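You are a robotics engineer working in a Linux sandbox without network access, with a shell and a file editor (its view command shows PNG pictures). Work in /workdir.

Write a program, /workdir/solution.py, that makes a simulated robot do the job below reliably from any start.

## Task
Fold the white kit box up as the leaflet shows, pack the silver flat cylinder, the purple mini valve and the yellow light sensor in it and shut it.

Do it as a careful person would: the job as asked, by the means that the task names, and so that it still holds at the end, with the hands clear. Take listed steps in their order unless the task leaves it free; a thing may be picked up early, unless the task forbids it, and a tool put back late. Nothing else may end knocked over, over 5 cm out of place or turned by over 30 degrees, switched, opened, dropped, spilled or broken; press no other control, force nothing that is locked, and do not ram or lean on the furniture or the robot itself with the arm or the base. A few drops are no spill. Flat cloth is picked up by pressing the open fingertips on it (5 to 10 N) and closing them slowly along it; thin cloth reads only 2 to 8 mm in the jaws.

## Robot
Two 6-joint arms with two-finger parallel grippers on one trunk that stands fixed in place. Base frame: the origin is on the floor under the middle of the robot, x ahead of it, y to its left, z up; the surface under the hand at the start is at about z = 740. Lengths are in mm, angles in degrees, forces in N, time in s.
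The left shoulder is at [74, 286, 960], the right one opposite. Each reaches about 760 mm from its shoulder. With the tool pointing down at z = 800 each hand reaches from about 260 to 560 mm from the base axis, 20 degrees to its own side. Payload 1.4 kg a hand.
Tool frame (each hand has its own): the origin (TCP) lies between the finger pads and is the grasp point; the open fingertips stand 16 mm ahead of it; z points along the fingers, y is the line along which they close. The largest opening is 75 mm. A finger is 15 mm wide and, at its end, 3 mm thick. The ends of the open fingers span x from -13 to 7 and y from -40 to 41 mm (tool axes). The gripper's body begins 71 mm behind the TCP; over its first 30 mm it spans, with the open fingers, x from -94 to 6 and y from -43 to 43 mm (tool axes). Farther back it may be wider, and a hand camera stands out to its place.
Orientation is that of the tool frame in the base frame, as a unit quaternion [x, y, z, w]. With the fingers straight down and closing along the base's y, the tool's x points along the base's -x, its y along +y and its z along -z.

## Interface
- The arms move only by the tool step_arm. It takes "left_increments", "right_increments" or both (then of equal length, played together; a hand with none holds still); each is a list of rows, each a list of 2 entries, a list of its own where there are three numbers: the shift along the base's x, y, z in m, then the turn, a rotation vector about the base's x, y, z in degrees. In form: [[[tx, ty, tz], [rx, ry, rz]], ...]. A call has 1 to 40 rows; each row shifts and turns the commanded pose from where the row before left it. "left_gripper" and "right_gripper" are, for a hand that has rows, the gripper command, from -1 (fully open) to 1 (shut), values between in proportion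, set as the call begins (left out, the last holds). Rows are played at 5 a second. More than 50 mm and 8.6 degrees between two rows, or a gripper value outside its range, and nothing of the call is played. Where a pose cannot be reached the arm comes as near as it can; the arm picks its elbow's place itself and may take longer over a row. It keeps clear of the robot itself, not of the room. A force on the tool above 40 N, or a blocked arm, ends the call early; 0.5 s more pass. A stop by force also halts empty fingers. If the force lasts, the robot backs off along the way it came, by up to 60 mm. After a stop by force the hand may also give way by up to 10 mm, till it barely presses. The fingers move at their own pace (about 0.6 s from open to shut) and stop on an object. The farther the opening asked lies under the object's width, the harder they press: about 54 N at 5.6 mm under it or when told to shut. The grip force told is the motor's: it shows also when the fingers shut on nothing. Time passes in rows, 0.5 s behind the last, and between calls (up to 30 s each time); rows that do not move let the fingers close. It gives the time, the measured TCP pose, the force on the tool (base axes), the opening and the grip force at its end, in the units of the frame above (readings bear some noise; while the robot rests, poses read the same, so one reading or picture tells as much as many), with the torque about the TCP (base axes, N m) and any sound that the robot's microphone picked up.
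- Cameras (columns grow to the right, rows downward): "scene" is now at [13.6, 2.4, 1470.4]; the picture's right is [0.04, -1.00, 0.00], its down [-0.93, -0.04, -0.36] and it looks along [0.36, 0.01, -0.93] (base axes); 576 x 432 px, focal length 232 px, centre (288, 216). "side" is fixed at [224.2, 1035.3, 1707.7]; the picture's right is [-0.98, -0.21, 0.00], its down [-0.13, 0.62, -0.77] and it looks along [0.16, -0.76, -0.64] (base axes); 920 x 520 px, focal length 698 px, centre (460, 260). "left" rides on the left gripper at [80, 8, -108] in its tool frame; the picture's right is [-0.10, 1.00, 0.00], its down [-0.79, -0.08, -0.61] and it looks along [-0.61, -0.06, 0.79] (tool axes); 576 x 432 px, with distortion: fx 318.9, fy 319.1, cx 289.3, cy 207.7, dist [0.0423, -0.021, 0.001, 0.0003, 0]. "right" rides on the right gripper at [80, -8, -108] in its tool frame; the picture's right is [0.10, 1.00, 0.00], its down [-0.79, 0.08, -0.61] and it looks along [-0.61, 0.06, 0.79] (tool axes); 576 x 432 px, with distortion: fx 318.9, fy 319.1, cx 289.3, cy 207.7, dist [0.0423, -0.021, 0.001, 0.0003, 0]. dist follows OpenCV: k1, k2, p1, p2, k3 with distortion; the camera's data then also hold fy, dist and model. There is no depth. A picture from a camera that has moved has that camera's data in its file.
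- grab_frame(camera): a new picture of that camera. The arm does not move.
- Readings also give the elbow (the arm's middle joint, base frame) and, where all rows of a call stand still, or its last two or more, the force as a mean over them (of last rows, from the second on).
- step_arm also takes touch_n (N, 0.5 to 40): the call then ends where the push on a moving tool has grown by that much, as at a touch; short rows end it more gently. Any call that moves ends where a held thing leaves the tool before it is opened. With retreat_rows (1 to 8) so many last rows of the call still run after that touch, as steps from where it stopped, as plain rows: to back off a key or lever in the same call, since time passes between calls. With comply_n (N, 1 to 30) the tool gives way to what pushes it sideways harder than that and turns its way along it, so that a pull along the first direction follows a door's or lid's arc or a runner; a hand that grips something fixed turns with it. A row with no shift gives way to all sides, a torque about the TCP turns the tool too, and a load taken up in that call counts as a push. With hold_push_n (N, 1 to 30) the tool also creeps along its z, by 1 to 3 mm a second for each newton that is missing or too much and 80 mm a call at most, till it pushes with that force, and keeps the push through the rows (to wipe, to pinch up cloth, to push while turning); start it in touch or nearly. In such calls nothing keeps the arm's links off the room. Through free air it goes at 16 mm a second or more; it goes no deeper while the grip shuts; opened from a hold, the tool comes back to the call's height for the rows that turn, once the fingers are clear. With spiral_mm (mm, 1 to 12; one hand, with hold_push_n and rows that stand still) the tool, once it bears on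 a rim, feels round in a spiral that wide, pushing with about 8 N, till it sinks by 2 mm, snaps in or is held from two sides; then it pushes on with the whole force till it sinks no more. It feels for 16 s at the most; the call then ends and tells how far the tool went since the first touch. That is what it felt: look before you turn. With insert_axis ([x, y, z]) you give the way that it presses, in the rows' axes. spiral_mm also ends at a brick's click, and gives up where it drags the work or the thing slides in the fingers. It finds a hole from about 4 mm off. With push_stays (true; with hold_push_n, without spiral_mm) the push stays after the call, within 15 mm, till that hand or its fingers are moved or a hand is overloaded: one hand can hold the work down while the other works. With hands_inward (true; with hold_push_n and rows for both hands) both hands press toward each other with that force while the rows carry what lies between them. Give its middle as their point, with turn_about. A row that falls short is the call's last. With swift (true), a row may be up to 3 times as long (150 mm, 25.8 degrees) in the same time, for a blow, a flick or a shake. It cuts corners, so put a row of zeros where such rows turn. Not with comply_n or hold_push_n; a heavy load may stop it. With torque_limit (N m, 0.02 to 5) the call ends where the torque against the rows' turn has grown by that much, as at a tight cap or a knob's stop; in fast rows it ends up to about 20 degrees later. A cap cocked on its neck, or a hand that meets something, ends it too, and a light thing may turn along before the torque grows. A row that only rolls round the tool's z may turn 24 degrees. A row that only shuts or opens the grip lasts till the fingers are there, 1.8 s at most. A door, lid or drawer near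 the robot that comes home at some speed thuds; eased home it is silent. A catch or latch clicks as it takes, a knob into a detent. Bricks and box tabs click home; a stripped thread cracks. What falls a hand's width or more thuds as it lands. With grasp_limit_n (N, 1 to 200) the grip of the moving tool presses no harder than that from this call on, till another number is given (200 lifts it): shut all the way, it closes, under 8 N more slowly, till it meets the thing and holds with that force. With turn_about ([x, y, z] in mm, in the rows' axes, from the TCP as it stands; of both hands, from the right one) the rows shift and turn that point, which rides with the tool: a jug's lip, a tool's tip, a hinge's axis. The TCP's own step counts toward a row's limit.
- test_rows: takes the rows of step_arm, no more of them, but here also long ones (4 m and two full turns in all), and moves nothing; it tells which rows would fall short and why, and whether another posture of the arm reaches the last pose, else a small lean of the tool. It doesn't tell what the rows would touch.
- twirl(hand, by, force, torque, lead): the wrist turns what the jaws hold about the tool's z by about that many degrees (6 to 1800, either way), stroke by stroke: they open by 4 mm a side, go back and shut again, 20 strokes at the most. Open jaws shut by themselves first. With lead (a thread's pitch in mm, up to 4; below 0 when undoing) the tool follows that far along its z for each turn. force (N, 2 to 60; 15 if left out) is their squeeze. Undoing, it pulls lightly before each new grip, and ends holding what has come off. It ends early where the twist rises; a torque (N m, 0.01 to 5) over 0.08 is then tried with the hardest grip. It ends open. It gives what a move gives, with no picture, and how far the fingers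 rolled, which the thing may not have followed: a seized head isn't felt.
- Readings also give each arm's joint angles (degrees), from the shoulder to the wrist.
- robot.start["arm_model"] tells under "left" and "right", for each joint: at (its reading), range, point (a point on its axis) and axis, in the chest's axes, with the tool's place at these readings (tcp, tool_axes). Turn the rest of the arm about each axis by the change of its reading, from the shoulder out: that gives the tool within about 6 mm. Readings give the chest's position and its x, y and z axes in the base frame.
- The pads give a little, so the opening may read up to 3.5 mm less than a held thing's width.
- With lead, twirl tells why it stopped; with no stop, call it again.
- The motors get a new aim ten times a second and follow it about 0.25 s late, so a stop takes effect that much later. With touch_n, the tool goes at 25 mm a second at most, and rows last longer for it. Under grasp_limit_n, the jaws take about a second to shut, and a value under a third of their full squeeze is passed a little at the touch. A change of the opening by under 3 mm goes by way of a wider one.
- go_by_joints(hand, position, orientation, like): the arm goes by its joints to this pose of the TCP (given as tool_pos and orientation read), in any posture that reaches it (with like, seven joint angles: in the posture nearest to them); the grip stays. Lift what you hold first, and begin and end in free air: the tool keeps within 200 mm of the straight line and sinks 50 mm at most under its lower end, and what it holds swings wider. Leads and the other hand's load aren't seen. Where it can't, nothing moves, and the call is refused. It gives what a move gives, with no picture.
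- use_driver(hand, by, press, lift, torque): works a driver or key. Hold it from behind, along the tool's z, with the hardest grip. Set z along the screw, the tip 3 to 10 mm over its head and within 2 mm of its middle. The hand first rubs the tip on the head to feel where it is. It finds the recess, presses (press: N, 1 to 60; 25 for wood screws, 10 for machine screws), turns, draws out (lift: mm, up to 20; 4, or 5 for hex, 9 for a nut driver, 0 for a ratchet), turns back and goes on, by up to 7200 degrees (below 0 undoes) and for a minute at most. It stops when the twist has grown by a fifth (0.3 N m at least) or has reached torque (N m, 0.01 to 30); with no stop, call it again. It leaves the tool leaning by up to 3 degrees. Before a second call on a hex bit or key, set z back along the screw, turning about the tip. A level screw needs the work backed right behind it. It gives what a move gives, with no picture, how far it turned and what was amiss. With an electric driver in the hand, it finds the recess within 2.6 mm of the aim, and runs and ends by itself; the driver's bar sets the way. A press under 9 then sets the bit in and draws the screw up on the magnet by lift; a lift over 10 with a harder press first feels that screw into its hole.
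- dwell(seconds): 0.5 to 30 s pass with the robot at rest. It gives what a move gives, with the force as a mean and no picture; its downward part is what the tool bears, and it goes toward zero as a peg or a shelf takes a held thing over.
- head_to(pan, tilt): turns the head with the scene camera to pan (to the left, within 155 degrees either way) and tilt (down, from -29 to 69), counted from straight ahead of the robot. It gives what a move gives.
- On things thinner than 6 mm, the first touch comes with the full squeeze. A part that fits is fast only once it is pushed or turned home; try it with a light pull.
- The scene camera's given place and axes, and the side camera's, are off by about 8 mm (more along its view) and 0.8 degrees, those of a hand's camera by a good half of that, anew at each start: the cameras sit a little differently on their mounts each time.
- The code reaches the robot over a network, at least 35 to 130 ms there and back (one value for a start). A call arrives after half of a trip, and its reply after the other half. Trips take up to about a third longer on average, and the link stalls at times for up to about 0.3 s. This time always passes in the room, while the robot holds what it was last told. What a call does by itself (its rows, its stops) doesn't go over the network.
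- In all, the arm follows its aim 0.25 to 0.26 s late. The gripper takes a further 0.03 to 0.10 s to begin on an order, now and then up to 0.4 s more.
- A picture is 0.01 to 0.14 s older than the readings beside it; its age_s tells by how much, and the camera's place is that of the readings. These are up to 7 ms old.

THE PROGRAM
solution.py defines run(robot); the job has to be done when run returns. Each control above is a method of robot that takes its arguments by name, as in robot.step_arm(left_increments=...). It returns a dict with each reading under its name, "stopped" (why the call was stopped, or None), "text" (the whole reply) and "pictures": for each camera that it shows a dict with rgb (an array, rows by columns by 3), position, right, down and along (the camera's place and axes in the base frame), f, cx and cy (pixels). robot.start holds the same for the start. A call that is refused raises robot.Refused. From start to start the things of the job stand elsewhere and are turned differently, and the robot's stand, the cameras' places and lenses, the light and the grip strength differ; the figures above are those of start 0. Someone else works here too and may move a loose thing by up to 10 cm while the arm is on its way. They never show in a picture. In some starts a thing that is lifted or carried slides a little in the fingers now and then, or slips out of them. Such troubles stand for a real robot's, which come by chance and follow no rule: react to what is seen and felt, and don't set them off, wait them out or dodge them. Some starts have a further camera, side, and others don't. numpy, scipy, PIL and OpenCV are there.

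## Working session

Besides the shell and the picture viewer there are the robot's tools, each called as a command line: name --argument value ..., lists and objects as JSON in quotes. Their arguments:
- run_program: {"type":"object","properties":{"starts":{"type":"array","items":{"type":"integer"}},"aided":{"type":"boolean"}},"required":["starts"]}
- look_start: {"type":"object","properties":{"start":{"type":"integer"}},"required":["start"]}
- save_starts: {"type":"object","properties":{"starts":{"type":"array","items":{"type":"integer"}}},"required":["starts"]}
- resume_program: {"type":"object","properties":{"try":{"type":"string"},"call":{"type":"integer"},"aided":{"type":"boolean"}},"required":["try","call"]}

Start 0 reads:
time: 0.0
left_tool_pos: [268.8, 52.5, 950.0]
left_orientation: [0.004, 1.0, 0.003, 0.004]
left_ft_force: [0.7, -0.4, -0.8]
left_torque: [0.01, 0.0, -0.01]
left_finger_gap: 75.0
left_grasp_force: 0.0
left_joint angles: [44.7, 18.1, 0.0, 90.3, 71.5, 90.5, 44.2]
left_elbow: [133.0, 228.0, 1210.9]
right_tool_pos: [210.1, -517.1, 976.4]
right_orientation: [0.005, 1.0, -0.003, -0.001]
right_ft_force: [0.7, 0.1, -0.1]
right_torque: [-0.03, -0.03, -0.02]
right_finger_gap: 75.0
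right_grasp_force: 0.0
right_joint angles: [-48.1, 4.1, 0.0, 101.2, 74.6, 90.3, -47.5]
right_elbow: [86.0, -329.1, 1223.0]
chest position: [-0.0, 0.1, 960.0]
chest axes: [[1.0, 0.0, 0.0], [0.0, 1.0, 0.0], [0.0, 0.0, 1.0]]
head pan, tilt: [2.3, 68.8]
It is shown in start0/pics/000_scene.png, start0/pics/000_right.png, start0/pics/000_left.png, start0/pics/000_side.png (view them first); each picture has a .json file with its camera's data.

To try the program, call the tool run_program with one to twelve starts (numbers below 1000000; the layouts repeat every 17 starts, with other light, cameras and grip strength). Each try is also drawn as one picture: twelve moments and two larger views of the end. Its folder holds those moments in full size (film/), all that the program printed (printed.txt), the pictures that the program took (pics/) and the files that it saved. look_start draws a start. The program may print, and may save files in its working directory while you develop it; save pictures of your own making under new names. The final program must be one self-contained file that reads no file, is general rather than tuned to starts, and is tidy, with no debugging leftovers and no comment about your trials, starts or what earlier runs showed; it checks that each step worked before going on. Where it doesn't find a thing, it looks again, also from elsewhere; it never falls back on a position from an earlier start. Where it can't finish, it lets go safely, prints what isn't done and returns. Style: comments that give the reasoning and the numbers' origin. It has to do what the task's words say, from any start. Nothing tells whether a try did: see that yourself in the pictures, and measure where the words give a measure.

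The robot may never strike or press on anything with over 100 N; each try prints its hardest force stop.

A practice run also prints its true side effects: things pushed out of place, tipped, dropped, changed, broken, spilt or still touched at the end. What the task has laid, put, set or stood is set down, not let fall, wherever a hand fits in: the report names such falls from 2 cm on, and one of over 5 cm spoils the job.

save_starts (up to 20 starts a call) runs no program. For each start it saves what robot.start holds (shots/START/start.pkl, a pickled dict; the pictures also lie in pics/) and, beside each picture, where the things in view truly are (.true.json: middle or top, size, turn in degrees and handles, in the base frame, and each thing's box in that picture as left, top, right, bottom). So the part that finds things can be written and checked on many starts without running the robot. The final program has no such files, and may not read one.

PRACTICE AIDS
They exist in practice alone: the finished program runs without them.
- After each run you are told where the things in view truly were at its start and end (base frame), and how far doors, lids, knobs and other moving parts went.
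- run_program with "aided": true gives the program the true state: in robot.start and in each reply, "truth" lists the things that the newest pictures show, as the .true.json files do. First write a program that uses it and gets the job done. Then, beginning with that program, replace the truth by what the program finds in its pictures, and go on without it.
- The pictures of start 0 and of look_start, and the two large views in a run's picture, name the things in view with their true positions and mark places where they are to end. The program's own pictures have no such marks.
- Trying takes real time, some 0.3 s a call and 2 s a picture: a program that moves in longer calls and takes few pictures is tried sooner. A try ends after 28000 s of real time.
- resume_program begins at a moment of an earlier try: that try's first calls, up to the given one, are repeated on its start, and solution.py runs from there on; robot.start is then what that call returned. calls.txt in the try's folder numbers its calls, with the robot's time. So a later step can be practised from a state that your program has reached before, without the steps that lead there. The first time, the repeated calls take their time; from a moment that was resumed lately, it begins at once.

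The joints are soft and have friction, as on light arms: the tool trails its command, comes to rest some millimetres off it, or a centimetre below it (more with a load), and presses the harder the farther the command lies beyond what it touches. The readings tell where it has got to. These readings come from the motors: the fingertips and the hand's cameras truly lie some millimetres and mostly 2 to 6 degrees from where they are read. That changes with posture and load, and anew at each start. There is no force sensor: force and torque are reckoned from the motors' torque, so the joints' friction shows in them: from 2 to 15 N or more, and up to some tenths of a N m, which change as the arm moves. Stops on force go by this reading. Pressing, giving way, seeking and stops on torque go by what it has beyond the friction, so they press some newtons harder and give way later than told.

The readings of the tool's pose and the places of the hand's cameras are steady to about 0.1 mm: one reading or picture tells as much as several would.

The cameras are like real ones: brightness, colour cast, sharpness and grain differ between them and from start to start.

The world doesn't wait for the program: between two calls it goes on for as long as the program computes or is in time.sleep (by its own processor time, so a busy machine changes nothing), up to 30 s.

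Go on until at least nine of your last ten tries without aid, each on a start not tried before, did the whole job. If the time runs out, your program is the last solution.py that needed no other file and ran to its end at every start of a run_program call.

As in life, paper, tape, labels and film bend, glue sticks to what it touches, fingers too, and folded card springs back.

```bash
cd /workdir; ls -laR . | head -50; cat start0/pics/*.json; nproc; free -g; python3 -V; pip list 2>/dev/null
```

```text
.:
total 16
drwxr-xr-x  4 agent agent 4096 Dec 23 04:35 .
drwxr-xr-x 22 root  root  4096 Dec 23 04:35 ..
drwxr-xr-x  2 agent agent 4096 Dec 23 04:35 pics
drwxr-xr-x  3 agent agent 4096 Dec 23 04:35 start0

./pics:
total 8
drwxr-xr-x 2 agent agent 4096 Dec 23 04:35 .
drwxr-xr-x 4 agent agent 4096 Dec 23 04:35 ..

./start0:
total 12
drwxr-xr-x 3 agent agent 4096 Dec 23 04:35 .
drwxr-xr-x 4 agent agent 4096 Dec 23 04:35 ..
drwxr-xr-x 2 agent agent 4096 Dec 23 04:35 pics

./start0/pics:
total 1656
drwxr-xr-x 2 agent agent   4096 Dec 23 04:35 .
drwxr-xr-x 3 agent agent   4096 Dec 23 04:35 ..
-rw-r--r-- 1 agent agent    270 Jan  1  1970 000_left.json
-rw-r--r-- 1 agent agent 314790 Jan  1  1970 000_left.png
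-rw-r--r-- 1 agent agent    274 Jan  1  1970 000_right.json
-rw-r--r-- 1 agent agent 355495 Jan  1  1970 000_right.png
-rw-r--r-- 1 agent agent    192 Jan  1  1970 000_scene.json
-rw-r--r-- 1 agent agent 407436 Jan  1  1970 000_scene.png
-rw-r--r-- 1 agent agent    197 Jan  1  1970 000_side.json
-rw-r--r-- 1 agent agent 587867 Jan  1  1970 000_side.png
{"position": [188.3, 60.6, 1057.2], "right": [0.106, 0.9943, 0.0054], "down": [0.782, -0.0867, 0.6171], "along": [0.6141, -0.0612, -0.7868], "f": 318.9, "cx": 289.3, "cy": 207.7, "fy": 319.1, "dist": [0.0423, -0.021, 0.001, 0.0003, 0], "model": "radial", "age_s": 0.081}{"position": [129.5, -523.2, 1084.9], "right": [-0.0863, 0.9962, -0.0044], "down": [0.7898, 0.0711, 0.6093], "along": [0.6073, 0.0491, -0.7929], "f": 318.9, "cx": 289.3, "cy": 207.7, "fy": 319.1, "dist": [0.0423, -0.021, 0.001, 0.0003, 0], "model": "radial", "age_s": 0.103}{"position": [13.6, 2.4, 1470.4], "right": [0.0406, -0.9992, 0.0], "down": [-0.9313, -0.0379, -0.3624], "along": [0.3621, 0.0147, -0.932], "f": 231.7, "cx": 288.0, "cy": 216.0, "age_s": 0.099}{"position": [224.2, 1035.3, 1707.7], "right": [-0.9781, -0.2079, 0.0], "down": [-0.1322, 0.6218, -0.772], "along": [0.1605, -0.7551, -0.6356], "f": 697.7, "cx": 460.0, "cy": 260.0, "age_s": 0.102}2
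               total        used        free      shared  buff/cache   available
Mem:               3           0           3           0           0           3
Swap:              0           0           0
Python 3.13.15
```

View /workdir/start0/pics/000_scene.png

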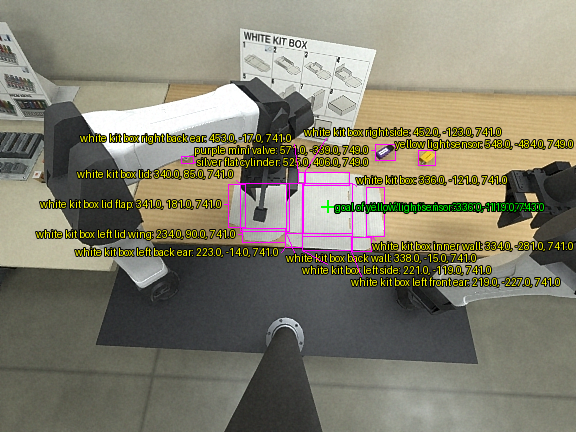

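View /workdir/start0/pics/000_side.png

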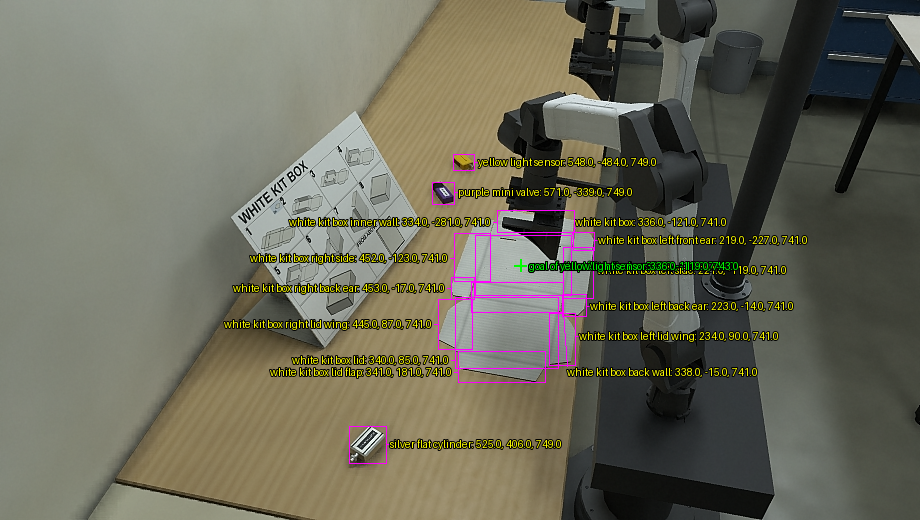

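View /workdir/start0/pics/000_left.png

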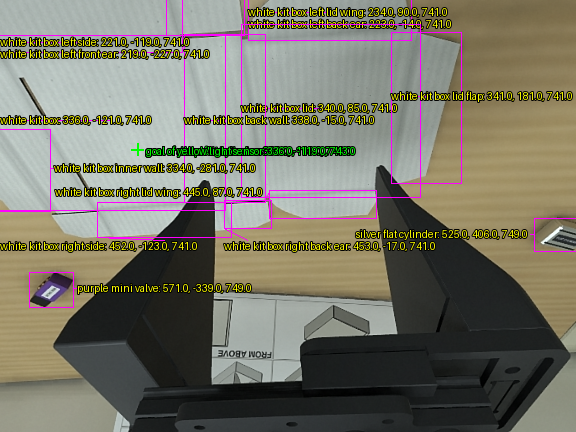

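View /workdir/start0/pics/000_right.png

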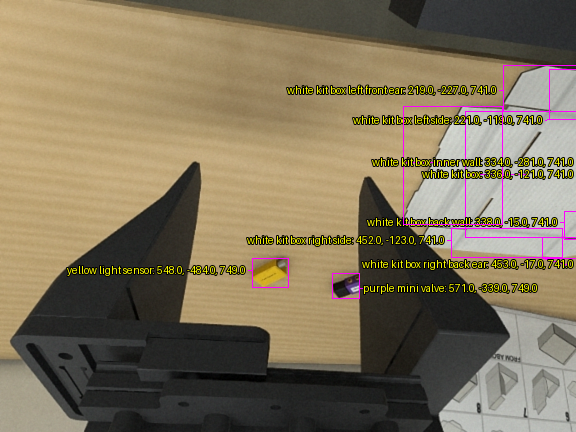

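save_starts --starts '[0,1,2,3,4,5,6,7,8,9,10,11,12,13,14,15,16]'

```text
shots/0: start.pkl, pics/000_scene.true.json, pics/000_right.true.json, pics/000_left.true.json, pics/000_side.true.json
shots/1: start.pkl, pics/000_scene.true.json, pics/000_right.true.json, pics/000_left.true.json, pics/000_side.true.json
shots/2: start.pkl, pics/000_scene.true.json, pics/000_right.true.json, pics/000_left.true.json, pics/000_side.true.json
shots/3: start.pkl, pics/000_scene.true.json, pics/000_right.true.json, pics/000_left.true.json, pics/000_side.true.json
shots/4: start.pkl, pics/000_scene.true.json, pics/000_right.true.json, pics/000_left.true.json, pics/000_side.true.json
shots/5: start.pkl, pics/000_scene.true.json, pics/000_right.true.json, pics/000_left.true.json, pics/000_side.true.json
shots/6: start.pkl, pics/000_scene.true.json, pics/000_right.true.json, pics/000_left.true.json, pics/000_side.true.json
shots/7: start.pkl, pics/000_scene.true.json, pics/000_right.true.json, pics/000_left.true.json, pics/000_side.true.json
shots/8: start.pkl, pics/000_scene.true.json, pics/000_right.true.json, pics/000_left.true.json, pics/000_side.true.json
shots/9: start.pkl, pics/000_scene.true.json, pics/000_right.true.json, pics/000_left.true.json, pics/000_side.true.json
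shots/10: start.pkl, pics/000_scene.true.json, pics/000_right.true.json, pics/000_left.true.json, pics/000_side.true.json
shots/11: start.pkl, pics/000_scene.true.json, pics/000_right.true.json, pics/000_left.true.json, pics/000_side.true.json
shots/12: start.pkl, pics/000_scene.true.json, pics/000_right.true.json, pics/000_left.true.json, pics/000_side.true.json
shots/13: start.pkl, pics/000_scene.true.json, pics/000_right.true.json, pics/000_left.true.json, pics/000_side.true.json
shots/14: start.pkl, pics/000_scene.true.json, pics/000_right.true.json, pics/000_left.true.json, pics/000_side.true.json
shots/15: start.pkl, pics/000_scene.true.json, pics/000_right.true.json, pics/000_left.true.json, pics/000_side.true.json
shots/16: start.pkl, pics/000_scene.true.json, pics/000_right.true.json, pics/000_left.true.json, pics/000_side.true.json
```

```bash
cd /workdir; ls -R shots | head -40; cat shots/0/pics/*scene.true.json; python3 -c "import cv2, scipy, numpy, PIL; print(cv2.__version__, scipy.__version__, numpy.__version__, PIL.__version__)"; python3 -c "import mujoco" ; python3 -c "import matplotlib"; which gcc g++ cc
```

```text
shots:
0
1
10
11
12
13
14
15
16
2
3
4
5
6
7
8
9

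shots/0:
pics
start.pkl

shots/0/pics:
000_left.json
000_left.png
000_left.true.json
000_right.json
000_right.png
000_right.true.json
000_scene.json
000_scene.png
000_scene.true.json
000_side.json
000_side.png
000_side.true.json

shots/1:
pics
start.pkl
{"time_s": 0.0, "things": [{"name": "white kit box", "centre": [336.0, -121.0, 741.0], "size": [183.0, 163.0, 3.0], "yaw": -1.0, "tilt": 0, "foot_top_z": [740.0, 743.0], "box": [302, 183, 352, 236]}, {"name": "silver flat cylinder", "centre": [525.0, 406.0, 749.0], "size": [68.0, 36.0, 19.0], "yaw": 67.0, "tilt": 0, "foot_top_z": [740.0, 759.0], "box": [181, 156, 193, 163]}, {"name": "white kit box inside", "top": [336.0, -119.0, 743.0], "size": [156.0, 126.0], "yaw": -1.0}, {"name": "purple mini valve", "centre": [571.0, -339.0, 749.0], "size": [72.0, 28.0, 18.0], "yaw": -53.0, "tilt": 0, "foot_top_z": [740.0, 758.0], "box": [375, 144, 395, 160]}, {"name": "yellow light sensor", "centre": [548.0, -484.0, 749.0], "size": [63.0, 32.0, 18.0], "yaw": 134.0, "tilt": 0, "foot_top_z": [740.0, 758.0], "box": [418, 150, 435, 165]}, {"name": "white kit box left lid wing", "centre": [234.0, 90.0, 741.0], "handles": [[221.0, 101.0, 741.0]], "moves": "turns", "axis": [0.01, 1.0, 0.0], "pivot": [253.0, 87.0, 741.0], "now": 0.0, "shut_open": [90.0, 0.0], "box": [242, 228, 285, 242]}, {"name": "white kit box left back ear", "centre": [223.0, -14.0, 741.0], "handles": [[233.0, 6.0, 741.0]], "moves": "turns", "axis": [1.0, -0.01, 0.0], "pivot": [221.0, -41.0, 741.0], "now": 0.0, "shut_open": [90.0, 0.0], "box": [285, 233, 302, 247]}, {"name": "white kit box lid", "centre": [340.0, 85.0, 741.0], "moves": "turns", "axis": [1.0, -0.01, 0.0], "pivot": [338.0, 9.0, 741.0], "now": 0.0, "shut_open": [90.0, 0.0], "box": [240, 183, 289, 231]}, {"name":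 "white kit box back wall", "centre": [338.0, -15.0, 741.0], "moves": "turns", "axis": [1.0, -0.01, 0.0], "pivot": [338.0, -39.0, 741.0], "now": -0.0, "shut_open": [90.0, 0.0], "box": [286, 183, 303, 233]}, {"name": "white kit box lid flap", "centre": [341.0, 181.0, 741.0], "handles": [[341.0, 194.0, 741.0]], "moves": "turns", "axis": [1.0, -0.01, 0.0], "pivot": [341.0, 162.0, 741.0], "now": 0.0, "shut_open": [90.0, 0.0], "box": [228, 184, 245, 227]}, {"name": "white kit box left side", "centre": [221.0, -119.0, 741.0], "moves": "turns", "axis": [0.01, 1.0, 0.0], "pivot": [245.0, -120.0, 741.0], "now": 0.0, "shut_open": [90.0, 0.0], "box": [302, 233, 352, 250]}, {"name": "white kit box right lid wing", "centre": [445.0, 87.0, 741.0], "handles": [[459.0, 98.0, 741.0]], "moves": "turns", "axis": [-0.01, -1.0, 0.0], "pivot": [426.0, 84.0, 741.0], "now": 0.0, "shut_open": [90.0, 0.0]}, {"name": "white kit box right back ear", "centre": [453.0, -17.0, 741.0], "handles": [[450.0, 3.0, 741.0]], "moves": "turns", "axis": [1.0, -0.01, 0.0], "pivot": [454.0, -44.0, 741.0], "now": 0.0, "shut_open": [90.0, 0.0], "box": [298, 172, 305, 183]}, {"name": "white kit box right side", "centre": [452.0, -123.0, 741.0], "moves": "turns", "axis": [-0.01, -1.0, 0.0], "pivot": [428.0, -122.0, 741.0], "now": 0.0, "shut_open": [90.0, 0.0], "box": [304, 172, 349, 185]}, {"name": "white kit box left front ear", "centre": [219.0, -227.0, 741.0], "handles": [[229.0, -250.0, 741.0]], "moves": "turns", "axis": [-1.0, 0.01, 0.0], "pivot": [219.0, -197.0, 741.0], "now": -0.0, "shut_open": [90.0, 0.0], "box": [351, 237, 371, 251]}, {"name": "white kit box inner wall", "centre": [334.0, -281.0, 741.0], "handles": [[334.0, -297.0, 741.0]], "moves": "turns", "axis": [-1.0, 0.01, 0.0], "pivot": [334.0, -257.0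, 741.0], "now": 0.0, "shut_open": [90.0, 0.0], "box": [366, 187, 384, 236]}]}4.12.0 1.16.1 2.3.5 12.3.0Traceback (most recent call last):
  File "<string>", line 1, in <module>
    import matplotlib
ModuleNotFoundError: No module named 'matplotlib'
which: no gcc in (/usr/local/sbin:/usr/local/bin:/usr/sbin:/usr/bin:/sbin:/bin)
which: no g++ in (/usr/local/sbin:/usr/local/bin:/usr/sbin:/usr/bin:/sbin:/bin)
which: no cc in (/usr/local/sbin:/usr/local/bin:/usr/sbin:/usr/bin:/sbin:/bin)
```

```bash
cd /workdir; python3 - <<'E'
import json,glob,pickle
for i in range(17):
    d={}
    for f in sorted(glob.glob(f'shots/{i}/pics/*.true.json')):
        for t in json.load(open(f))['things']: d[t['name']]=t
    s=pickle.load(open(f'shots/{i}/start.pkl','rb'))
    print(i, s['left_tool_pos'], s['right_tool_pos'], s['chest position'], s['head pan, tilt'])
    for n,t in d.items():
        if 'moves' not in t: print('   ',n,t.get('centre',t.get('top')),t['size'],t['yaw'])
E
```

```text
0 [268.8, 52.5, 950.0] [210.1, -517.1, 976.4] [-0.0, 0.1, 960.0] [2.3, 68.8]
    white kit box [336.0, -121.0, 741.0] [183.0, 163.0, 3.0] -1.0
    silver flat cylinder [525.0, 406.0, 749.0] [68.0, 36.0, 19.0] 67.0
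    white kit box inside [336.0, -119.0, 743.0] [156.0, 126.0] -1.0
    purple mini valve [571.0, -339.0, 749.0] [72.0, 28.0, 18.0] -53.0
    yellow light sensor [548.0, -484.0, 749.0] [63.0, 32.0, 18.0] 134.0
1 [268.1, -35.6, 976.2] [285.4, -438.7, 1010.8] [0.1, -0.1, 960.0] [-12.3, 59.6]
    white kit box [361.0, -165.0, 741.0] [183.0, 163.0, 3.0] 17.0
    silver flat cylinder [340.0, 213.0, 749.0] [68.0, 36.0, 19.0] -105.0
    white kit box inside [361.0, -163.0, 743.0] [156.0, 126.0] 17.0
    purple mini valve [221.0, -440.0, 749.0] [72.0, 28.0, 18.0] -33.0
    yellow light sensor [432.0, -480.0, 749.0] [63.0, 32.0, 18.0] 3.0
2 [262.0, 81.5, 997.9] [368.1, -209.7, 950.2] [-0.1, -0.0, 960.2] [-1.0, 61.8]
    white kit box [390.0, -73.0, 741.0] [183.0, 163.0, 3.0] -13.0
    silver flat cylinder [456.0, 459.0, 749.0] [68.0, 36.0, 19.0] -155.0
    white kit box inside [390.0, -72.0, 743.0] [156.0, 126.0] -13.0
    purple mini valve [542.0, -310.0, 749.0] [72.0, 28.0, 18.0] 167.0
    yellow light sensor [410.0, -438.0, 749.0] [63.0, 32.0, 18.0] -159.0
3 [257.2, 89.2, 1002.5] [298.9, -555.2, 952.6] [-0.0, 0.1, 959.9] [-9.5, 53.7]
    white kit box [457.0, -3.0, 741.0] [183.0, 163.0, 3.0] -20.0
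    silver flat cylinder [665.0, 311.0, 749.0] [68.0, 36.0, 19.0] 170.0
    white kit box inside [458.0, -2.0, 743.0] [156.0, 126.0] -20.0
    purple mini valve [536.0, -342.0, 749.0] [72.0, 28.0, 18.0] -178.0
    yellow light sensor [480.0, -275.0, 749.0] [63.0, 32.0, 18.0] -21.0
4 [271.8, 11.4, 953.3] [336.6, -291.7, 950.7] [-0.1, 0.2, 959.9] [-9.2, 65.5]
    white kit box [324.0, -35.0, 741.0] [183.0, 163.0, 3.0] -157.0
    silver flat cylinder [293.0, 281.0, 749.0] [68.0, 36.0, 19.0] -16.0
    white kit box inside [325.0, -37.0, 743.0] [156.0, 126.0] -157.0
    purple mini valve [448.0, -438.0, 749.0] [72.0, 28.0, 18.0] -86.0
    yellow light sensor [474.0, -546.0, 749.0] [63.0, 32.0, 18.0] -90.0
5 [271.9, 30.9, 976.8] [302.0, -253.7, 1022.3] [0.2, 0.0, 960.1] [-13.8, 61.5]
    white kit box [493.0, -190.0, 741.0] [183.0, 163.0, 3.0] -17.0
    silver flat cylinder [338.0, 274.0, 749.0] [68.0, 36.0, 19.0] -35.0
    white kit box inside [493.0, -188.0, 743.0] [156.0, 126.0] -17.0
    purple mini valve [569.0, -447.0, 749.0] [72.0, 28.0, 18.0] -62.0
    yellow light sensor [373.0, -406.0, 749.0] [63.0, 32.0, 18.0] -100.0
6 [318.9, 89.8, 951.2] [282.9, -176.1, 1006.4] [0.0, 0.1, 960.1] [0.5, 65.8]
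    white kit box [300.0, -13.0, 741.0] [183.0, 163.0, 3.0] -24.0
    silver flat cylinder [227.0, 378.0, 749.0] [68.0, 36.0, 19.0] -116.0
    white kit box inside [301.0, -11.0, 743.0] [156.0, 126.0] -24.0
    purple mini valve [503.0, -236.0, 749.0] [72.0, 28.0, 18.0] -118.0
    yellow light sensor [327.0, -366.0, 749.0] [63.0, 32.0, 18.0] 58.0
7 [271.7, 21.1, 953.2] [335.5, -284.7, 981.4] [-0.0, -0.1, 959.9] [-8.8, 64.6]
    white kit box [324.0, -52.0, 741.0] [183.0, 163.0, 3.0] 33.0
    silver flat cylinder [463.0, 328.0, 749.0] [68.0, 36.0, 19.0] -22.0
    white kit box inside [323.0, -51.0, 743.0] [156.0, 126.0] 33.0
    purple mini valve [412.0, -339.0, 749.0] [72.0, 28.0, 18.0] 96.0
    yellow light sensor [331.0, -421.0, 749.0] [63.0, 32.0, 18.0] 110.0
8 [257.9, 82.6, 1011.5] [309.0, -120.9, 987.1] [0.2, 0.1, 960.0] [12.8, 59.8]
    white kit box [514.0, 21.0, 741.0] [183.0, 163.0, 3.0] 19.0
    silver flat cylinder [426.0, 498.0, 749.0] [68.0, 36.0, 19.0] 175.0
    white kit box inside [513.0, 23.0, 743.0] [156.0, 126.0] 19.0
    purple mini valve [614.0, -292.0, 749.0] [72.0, 28.0, 18.0] 3.0
    yellow light sensor [417.0, -302.0, 749.0] [63.0, 32.0, 18.0] 24.0
9 [267.9, 40.1, 953.1] [335.5, -260.3, 950.7] [0.1, 0.0, 960.1] [-10.8, 62.4]
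    white kit box [349.0, -75.0, 741.0] [183.0, 163.0, 3.0] 2.0
    silver flat cylinder [301.0, 320.0, 749.0] [68.0, 36.0, 19.0] -109.0
    white kit box inside [349.0, -74.0, 743.0] [156.0, 126.0] 2.0
    purple mini valve [376.0, -560.0, 749.0] [72.0, 28.0, 18.0] -61.0
    yellow light sensor [538.0, -286.0, 749.0] [63.0, 32.0, 18.0] 55.0
10 [271.3, 21.5, 952.4] [320.3, -230.2, 1019.5] [-0.1, -0.1, 959.9] [-4.5, 64.8]
    white kit box [361.0, -88.0, 741.0] [183.0, 163.0, 3.0] 20.0
    silver flat cylinder [465.0, 328.0, 749.0] [68.0, 36.0, 19.0] -55.0
    white kit box inside [360.0, -86.0, 743.0] [156.0, 126.0] 20.0
    purple mini valve [432.0, -361.0, 749.0] [72.0, 28.0, 18.0] -96.0
    yellow light sensor [320.0, -408.0, 749.0] [63.0, 32.0, 18.0] 22.0
11 [319.1, 78.3, 954.7] [339.4, -199.0, 979.6] [-0.0, 0.1, 960.1] [-0.9, 58.6]
    white kit box [479.0, -99.0, 741.0] [183.0, 163.0, 3.0] -136.0
    silver flat cylinder [380.0, 427.0, 749.0] [68.0, 36.0, 19.0] -16.0
    white kit box inside [480.0, -100.0, 743.0] [156.0, 126.0] -136.0
    purple mini valve [409.0, -312.0, 749.0] [72.0, 28.0, 18.0] -151.0
    yellow light sensor [374.0, -413.0, 749.0] [63.0, 32.0, 18.0] 142.0
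12 [270.6, 33.2, 978.7] [285.0, -273.0, 1023.1] [-0.1, 0.1, 959.9] [-7.4, 59.5]
    white kit box [368.0, -83.0, 741.0] [183.0, 163.0, 3.0] 25.0
    silver flat cylinder [475.0, 228.0, 749.0] [68.0, 36.0, 19.0] 171.0
    white kit box inside [367.0, -82.0, 743.0] [156.0, 126.0] 25.0
    purple mini valve [423.0, -385.0, 749.0] [72.0, 28.0, 18.0] 94.0
    yellow light sensor [324.0, -333.0, 749.0] [63.0, 32.0, 18.0] 62.0
13 [270.6, 32.9, 952.8] [297.0, -259.7, 1029.5] [0.1, 0.3, 960.0] [1.9, 63.2]
    white kit box [363.0, -124.0, 741.0] [183.0, 163.0, 3.0] -13.0
    silver flat cylinder [399.0, 359.0, 749.0] [68.0, 36.0, 19.0] 74.0
    white kit box inside [363.0, -122.0, 743.0] [156.0, 126.0] -13.0
    purple mini valve [303.0, -345.0, 749.0] [72.0, 28.0, 18.0] -53.0
    yellow light sensor [538.0, -354.0, 749.0] [63.0, 32.0, 18.0] 138.0
14 [271.6, 17.8, 953.2] [330.1, -323.7, 998.5] [0.1, -0.2, 959.9] [-11.8, 64.6]
    white kit box [322.0, -9.0, 741.0] [183.0, 163.0, 3.0] -138.0
    silver flat cylinder [317.0, 239.0, 749.0] [68.0, 36.0, 19.0] -30.0
    white kit box inside [323.0, -10.0, 743.0] [156.0, 126.0] -138.0
    purple mini valve [470.0, -418.0, 749.0] [72.0, 28.0, 18.0] -152.0
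    yellow light sensor [377.0, -485.0, 749.0] [63.0, 32.0, 18.0] -18.0
15 [270.1, 40.7, 952.3] [297.9, -260.4, 999.5] [-0.1, 0.2, 960.1] [-15.2, 65.5]
    white kit box [437.0, -46.0, 741.0] [183.0, 163.0, 3.0] -165.0
    silver flat cylinder [268.0, 185.0, 749.0] [68.0, 36.0, 19.0] 145.0
    white kit box inside [437.0, -48.0, 743.0] [156.0, 126.0] -165.0
    purple mini valve [398.0, -374.0, 749.0] [72.0, 28.0, 18.0] 160.0
    yellow light sensor [263.0, -436.0, 749.0] [63.0, 32.0, 18.0] -113.0
16 [272.9, -8.8, 952.7] [309.3, -330.4, 949.0] [0.1, 0.1, 960.0] [-6.4, 59.8]
    white kit box [479.0, -164.0, 741.0] [183.0, 163.0, 3.0] 7.0
    silver flat cylinder [405.0, 323.0, 749.0] [68.0, 36.0, 19.0] -18.0
    white kit box inside [479.0, -163.0, 743.0] [156.0, 126.0] 7.0
    purple mini valve [364.0, -378.0, 749.0] [72.0, 28.0, 18.0] 179.0
    yellow light sensor [327.0, -501.0, 749.0] [63.0, 32.0, 18.0] -94.0
```

```bash
cd /workdir; mkdir -p v; python3 - <<'E'
import cv2, numpy as np
ims=[cv2.imread(f'shots/{i}/pics/000_scene.png') for i in range(17)]
for k in range(3):
    g=ims[k*6:k*6+6]
    while len(g)<6: g.append(np.zeros_like(g[0]))
    cv2.imwrite(f'v/scenes{k}.png',np.vstack([np.hstack(g[:3]),np.hstack(g[3:])]))
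s=cv2.imread('shots/0/pics/000_side.png')
cv2.imwrite('v/side0.png',cv2.resize(s[90:420,200:640],None,fx=3,fy=3,interpolation=cv2.INTER_CUBIC))
E
```

```text
(no output)
```

View /workdir/v/scenes0.png

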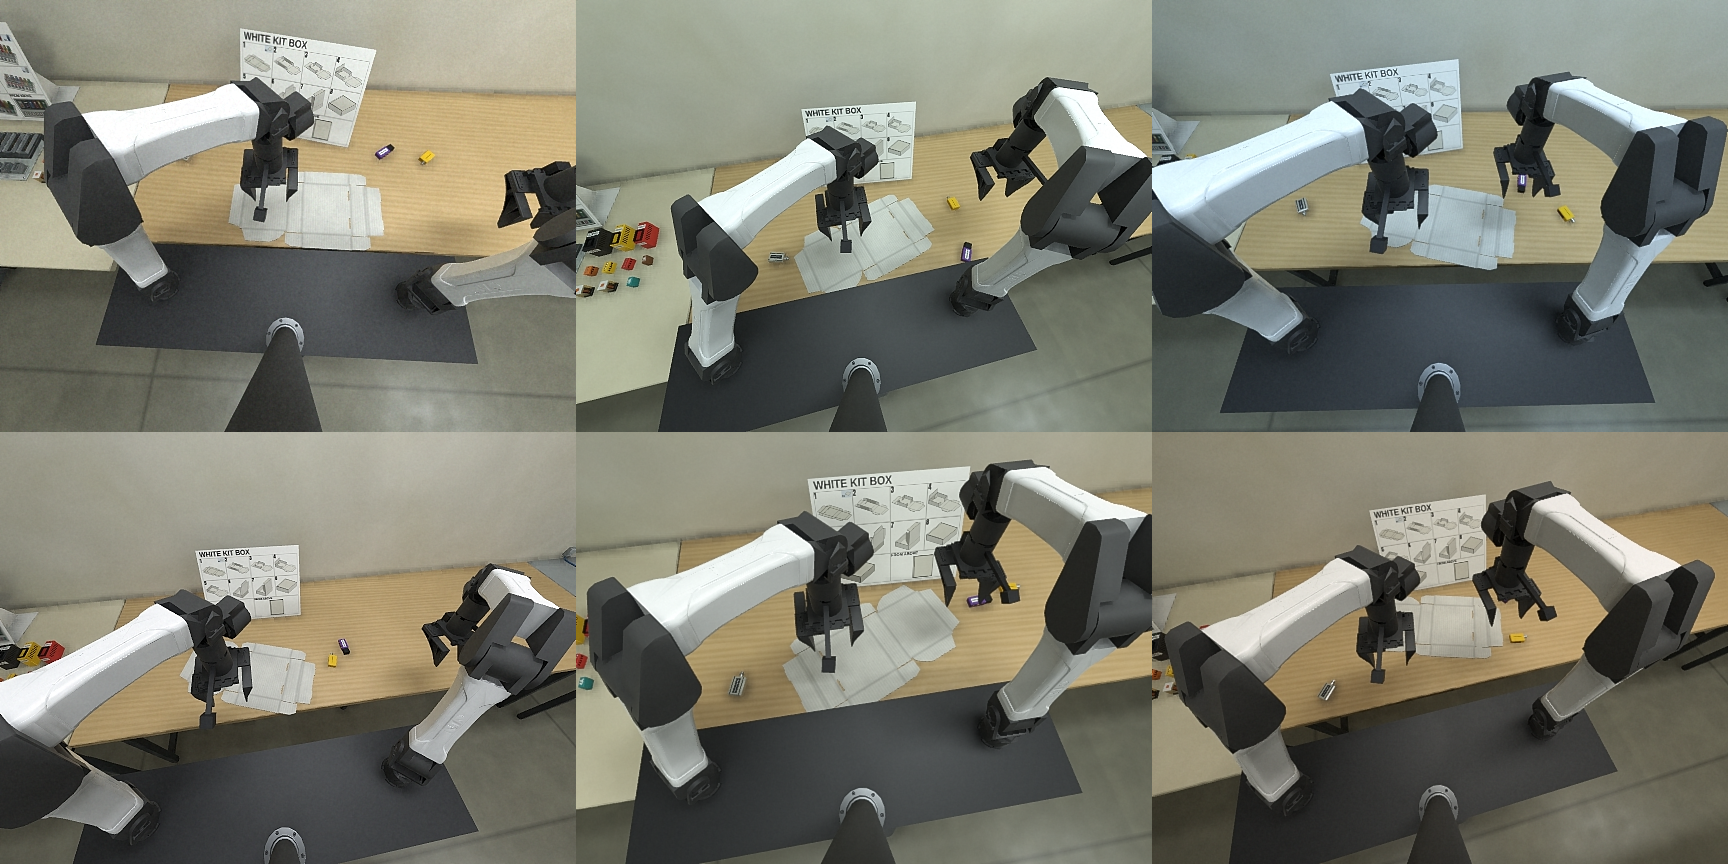

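View /workdir/v/scenes1.png

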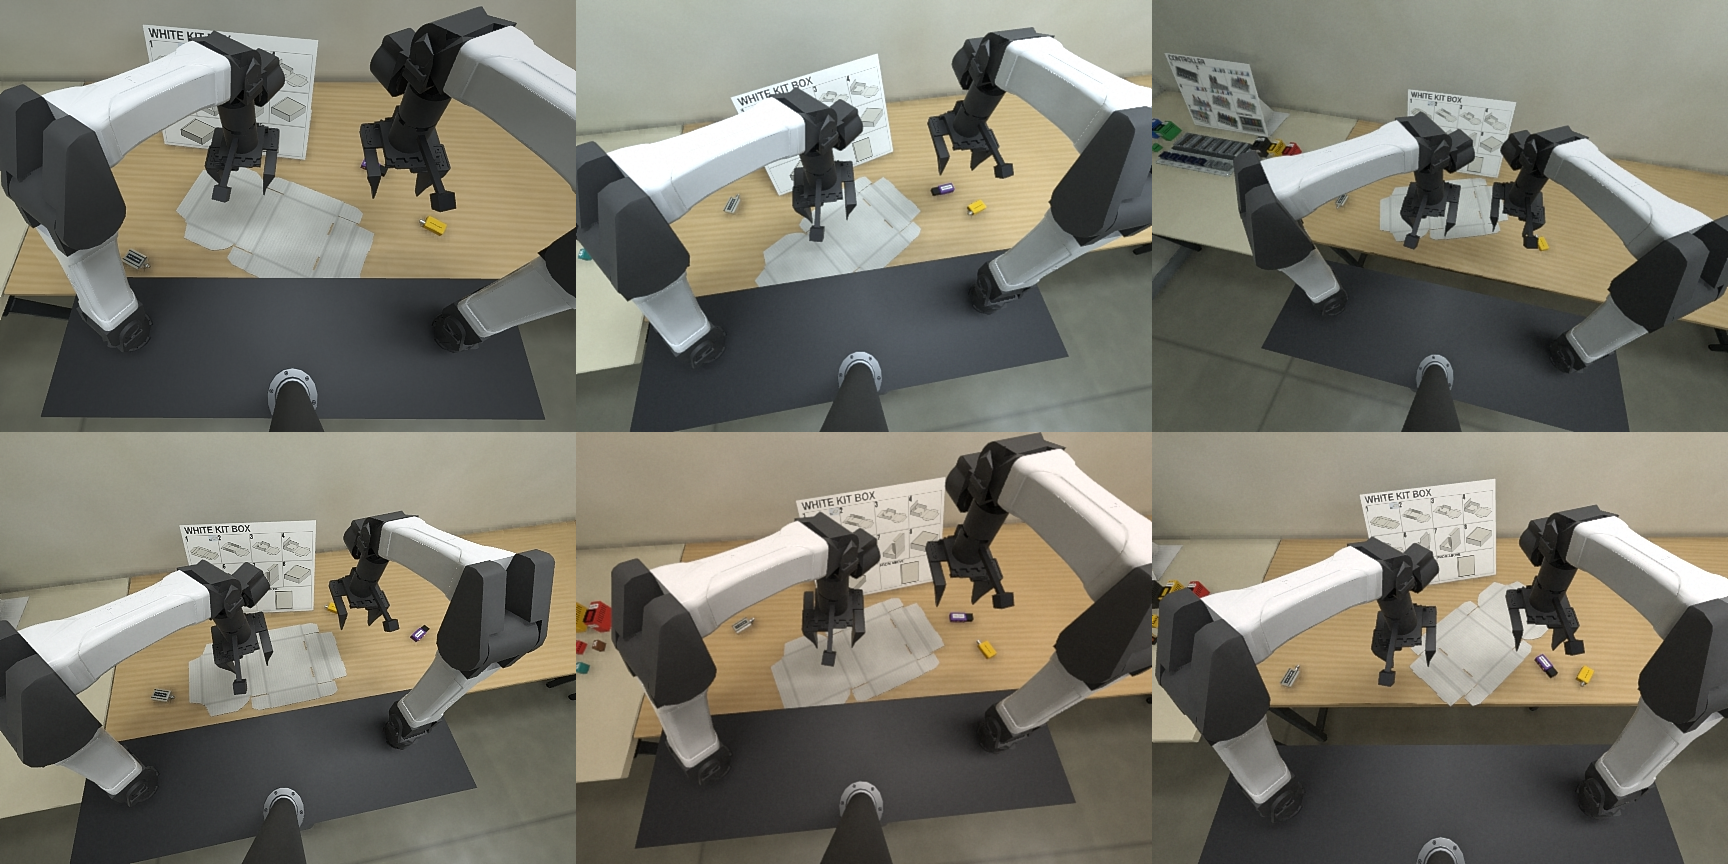

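View /workdir/v/scenes2.png

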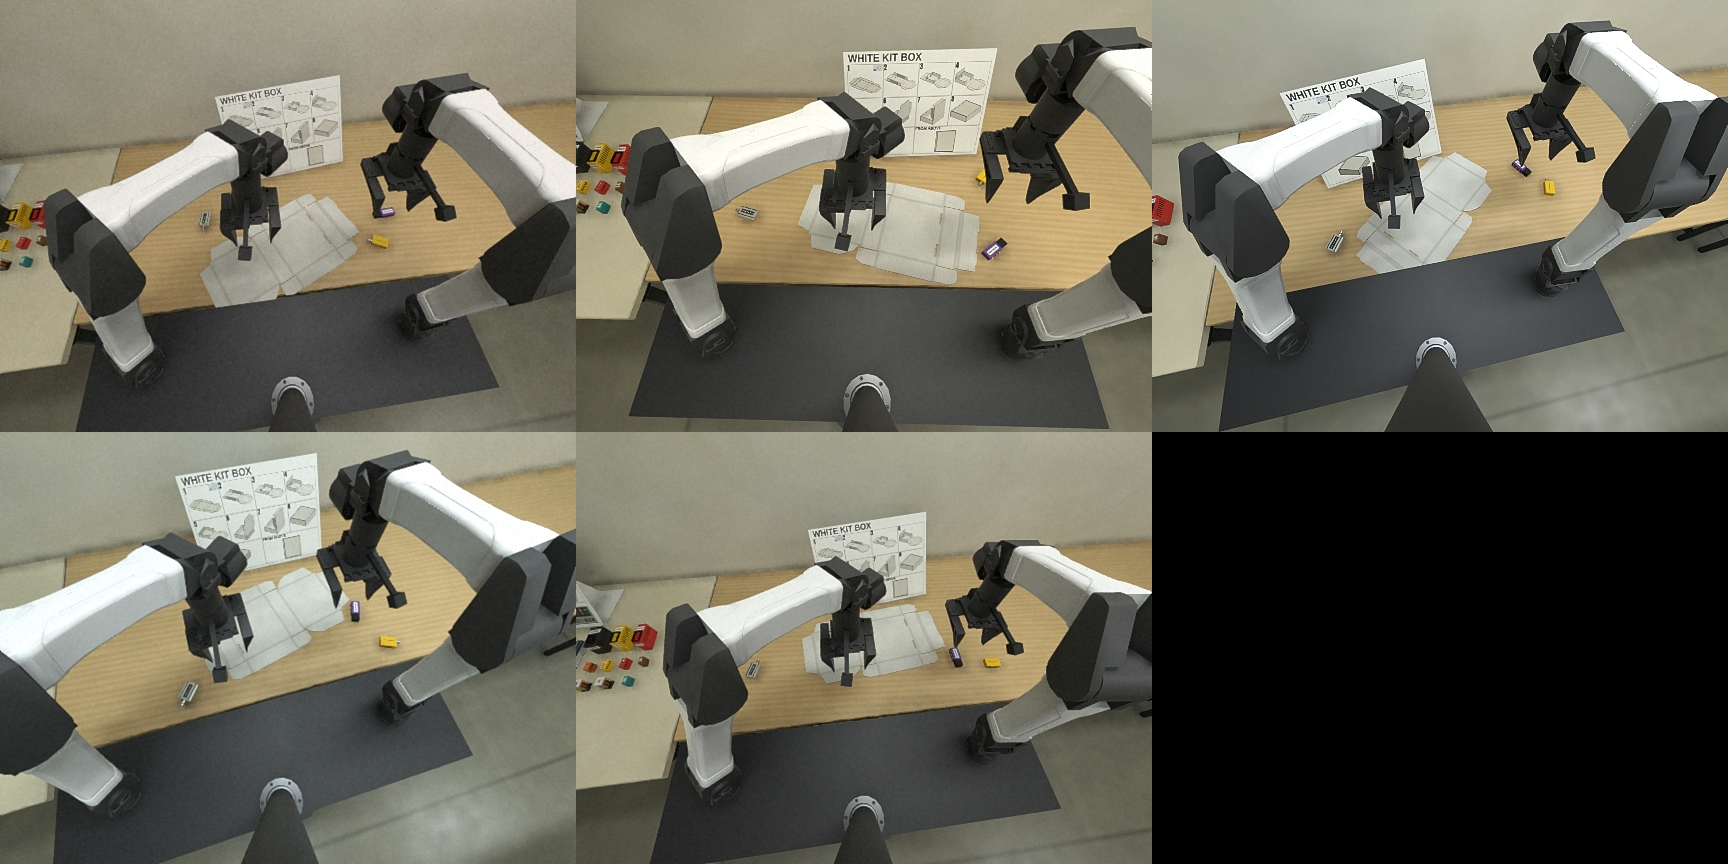

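View /workdir/v/side0.png

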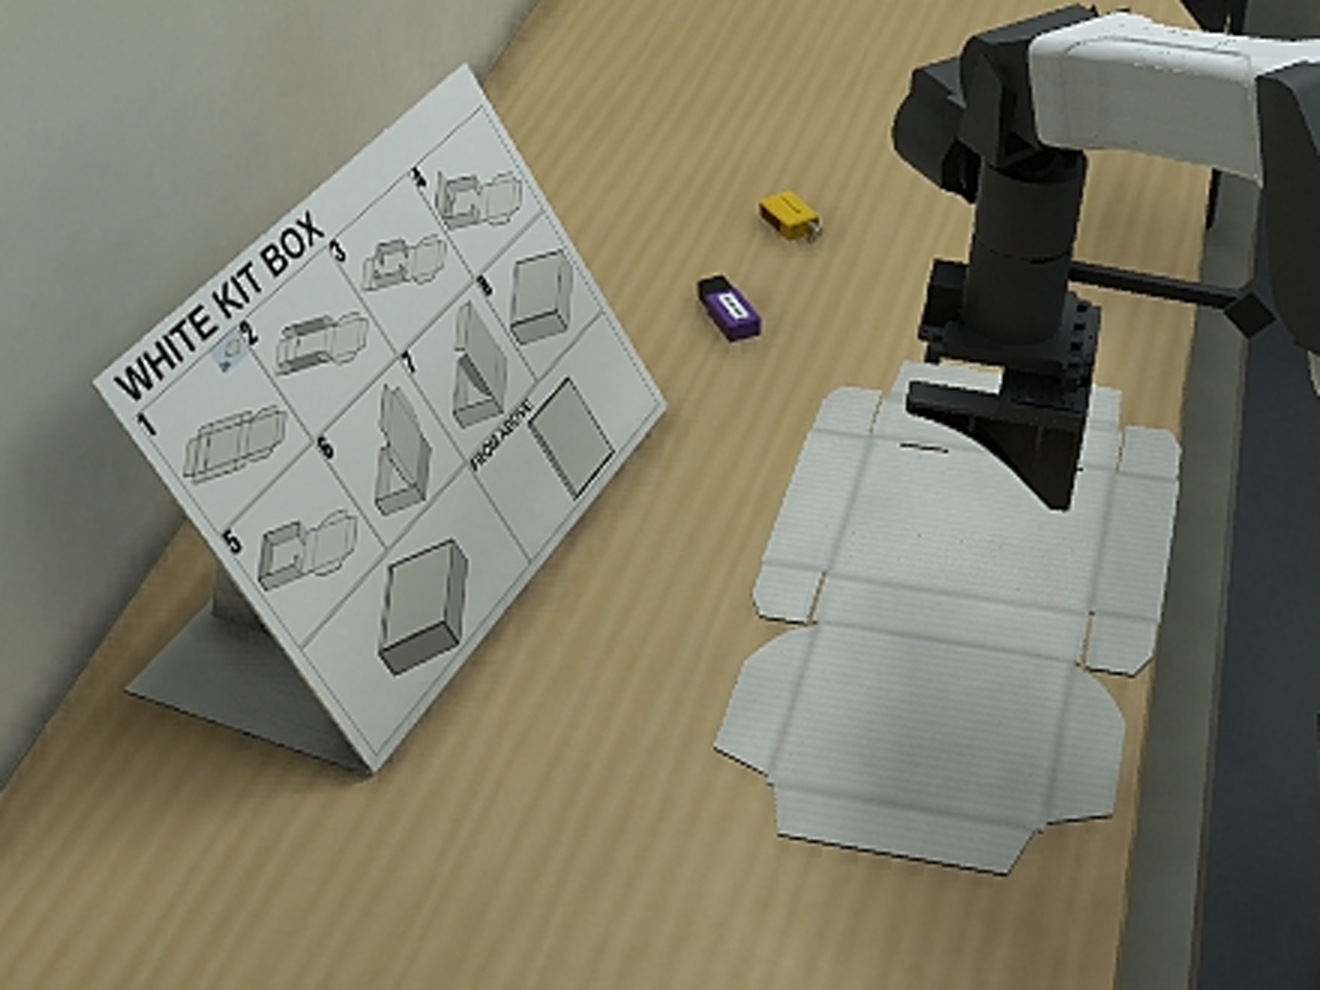

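```bash
cd /workdir; cat > lib0.py <<'E'
import numpy as np, cv2, pickle
from scipy.spatial.transform import Rotation as Rot
def RV(v): return Rot.from_rotvec(np.radians(np.asarray(v,float))).as_matrix()
DOWN=np.array([[-1.,0,0],[0,1,0],[0,0,-1]])
class B:
    def __init__(s,robot):
        s.r=robot; s.last=robot.start; s.cmd={}
        for h in('left','right'): s.cmd[h]=s.pose(h)
    def pose(s,h):
        return np.array(s.last[h+'_tool_pos'],float),Rot.from_quat(s.last[h+'_orientation']).as_matrix()
    def rows(s,h,p,R,step=40,ang=8):
        p0,R0=s.cmd[h]; d=np.asarray(p,float)-p0; w=np.degrees(Rot.from_matrix(R@R0.T).as_rotvec())
        n=int(max(1,np.ceil(np.linalg.norm(d)/step),np.ceil(np.linalg.norm(w)/ang)))
        return [[list(d/n/1000),list(w/n)]]*n
    def go(s,h,p,R,step=40,ang=8,**k):
        rows=s.rows(h,p,R,step,ang)
        s.last=s.r.step_arm(**{h+'_increments':rows},**k); s.cmd[h]=(np.asarray(p,float),R)
        q,Q=s.pose(h)
        print(h,'cmd',np.round(p,1),'err',np.round(q-p,1),np.round(np.degrees(Rot.from_matrix(Q@R.T).as_rotvec()),1),'F',s.last[h+'_ft_force'],s.last['stopped'],list(s.last['pictures']))
        return s.last
E
cat lib0.py - > solution.py <<'E'
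def run(robot):
    b=B(robot)
    r=b.go('left',[250,400,1000],DOWN); print(r['text'])
    r=robot.head_to(pan=-5,tilt=60); print(r['text'], list(r['pictures']))
    r=robot.grab_frame(camera='scene'); print(r['text'], list(r))
    for y in (40,-50,-140):
        b.go('right',[520,y,1020],RV([0,-35,0])@DOWN)
        robot.grab_frame(camera='right')
    for y in (-140,-50,40):
        b.go('right',[540,y,920],RV([0,-35,0])@DOWN)
        robot.grab_frame(camera='right')
    b.go('right',[400,-120,1000],DOWN)
    for y in (80,-120,-260):
        b.go('right',[400,y,900],RV([0,15,0])@DOWN)
        robot.grab_frame(camera='right')
    t=robot.test_rows(right_increments=[[[0.5,0,0],[0,0,0]]]); print(t)
E
```

```text
(no output)
```

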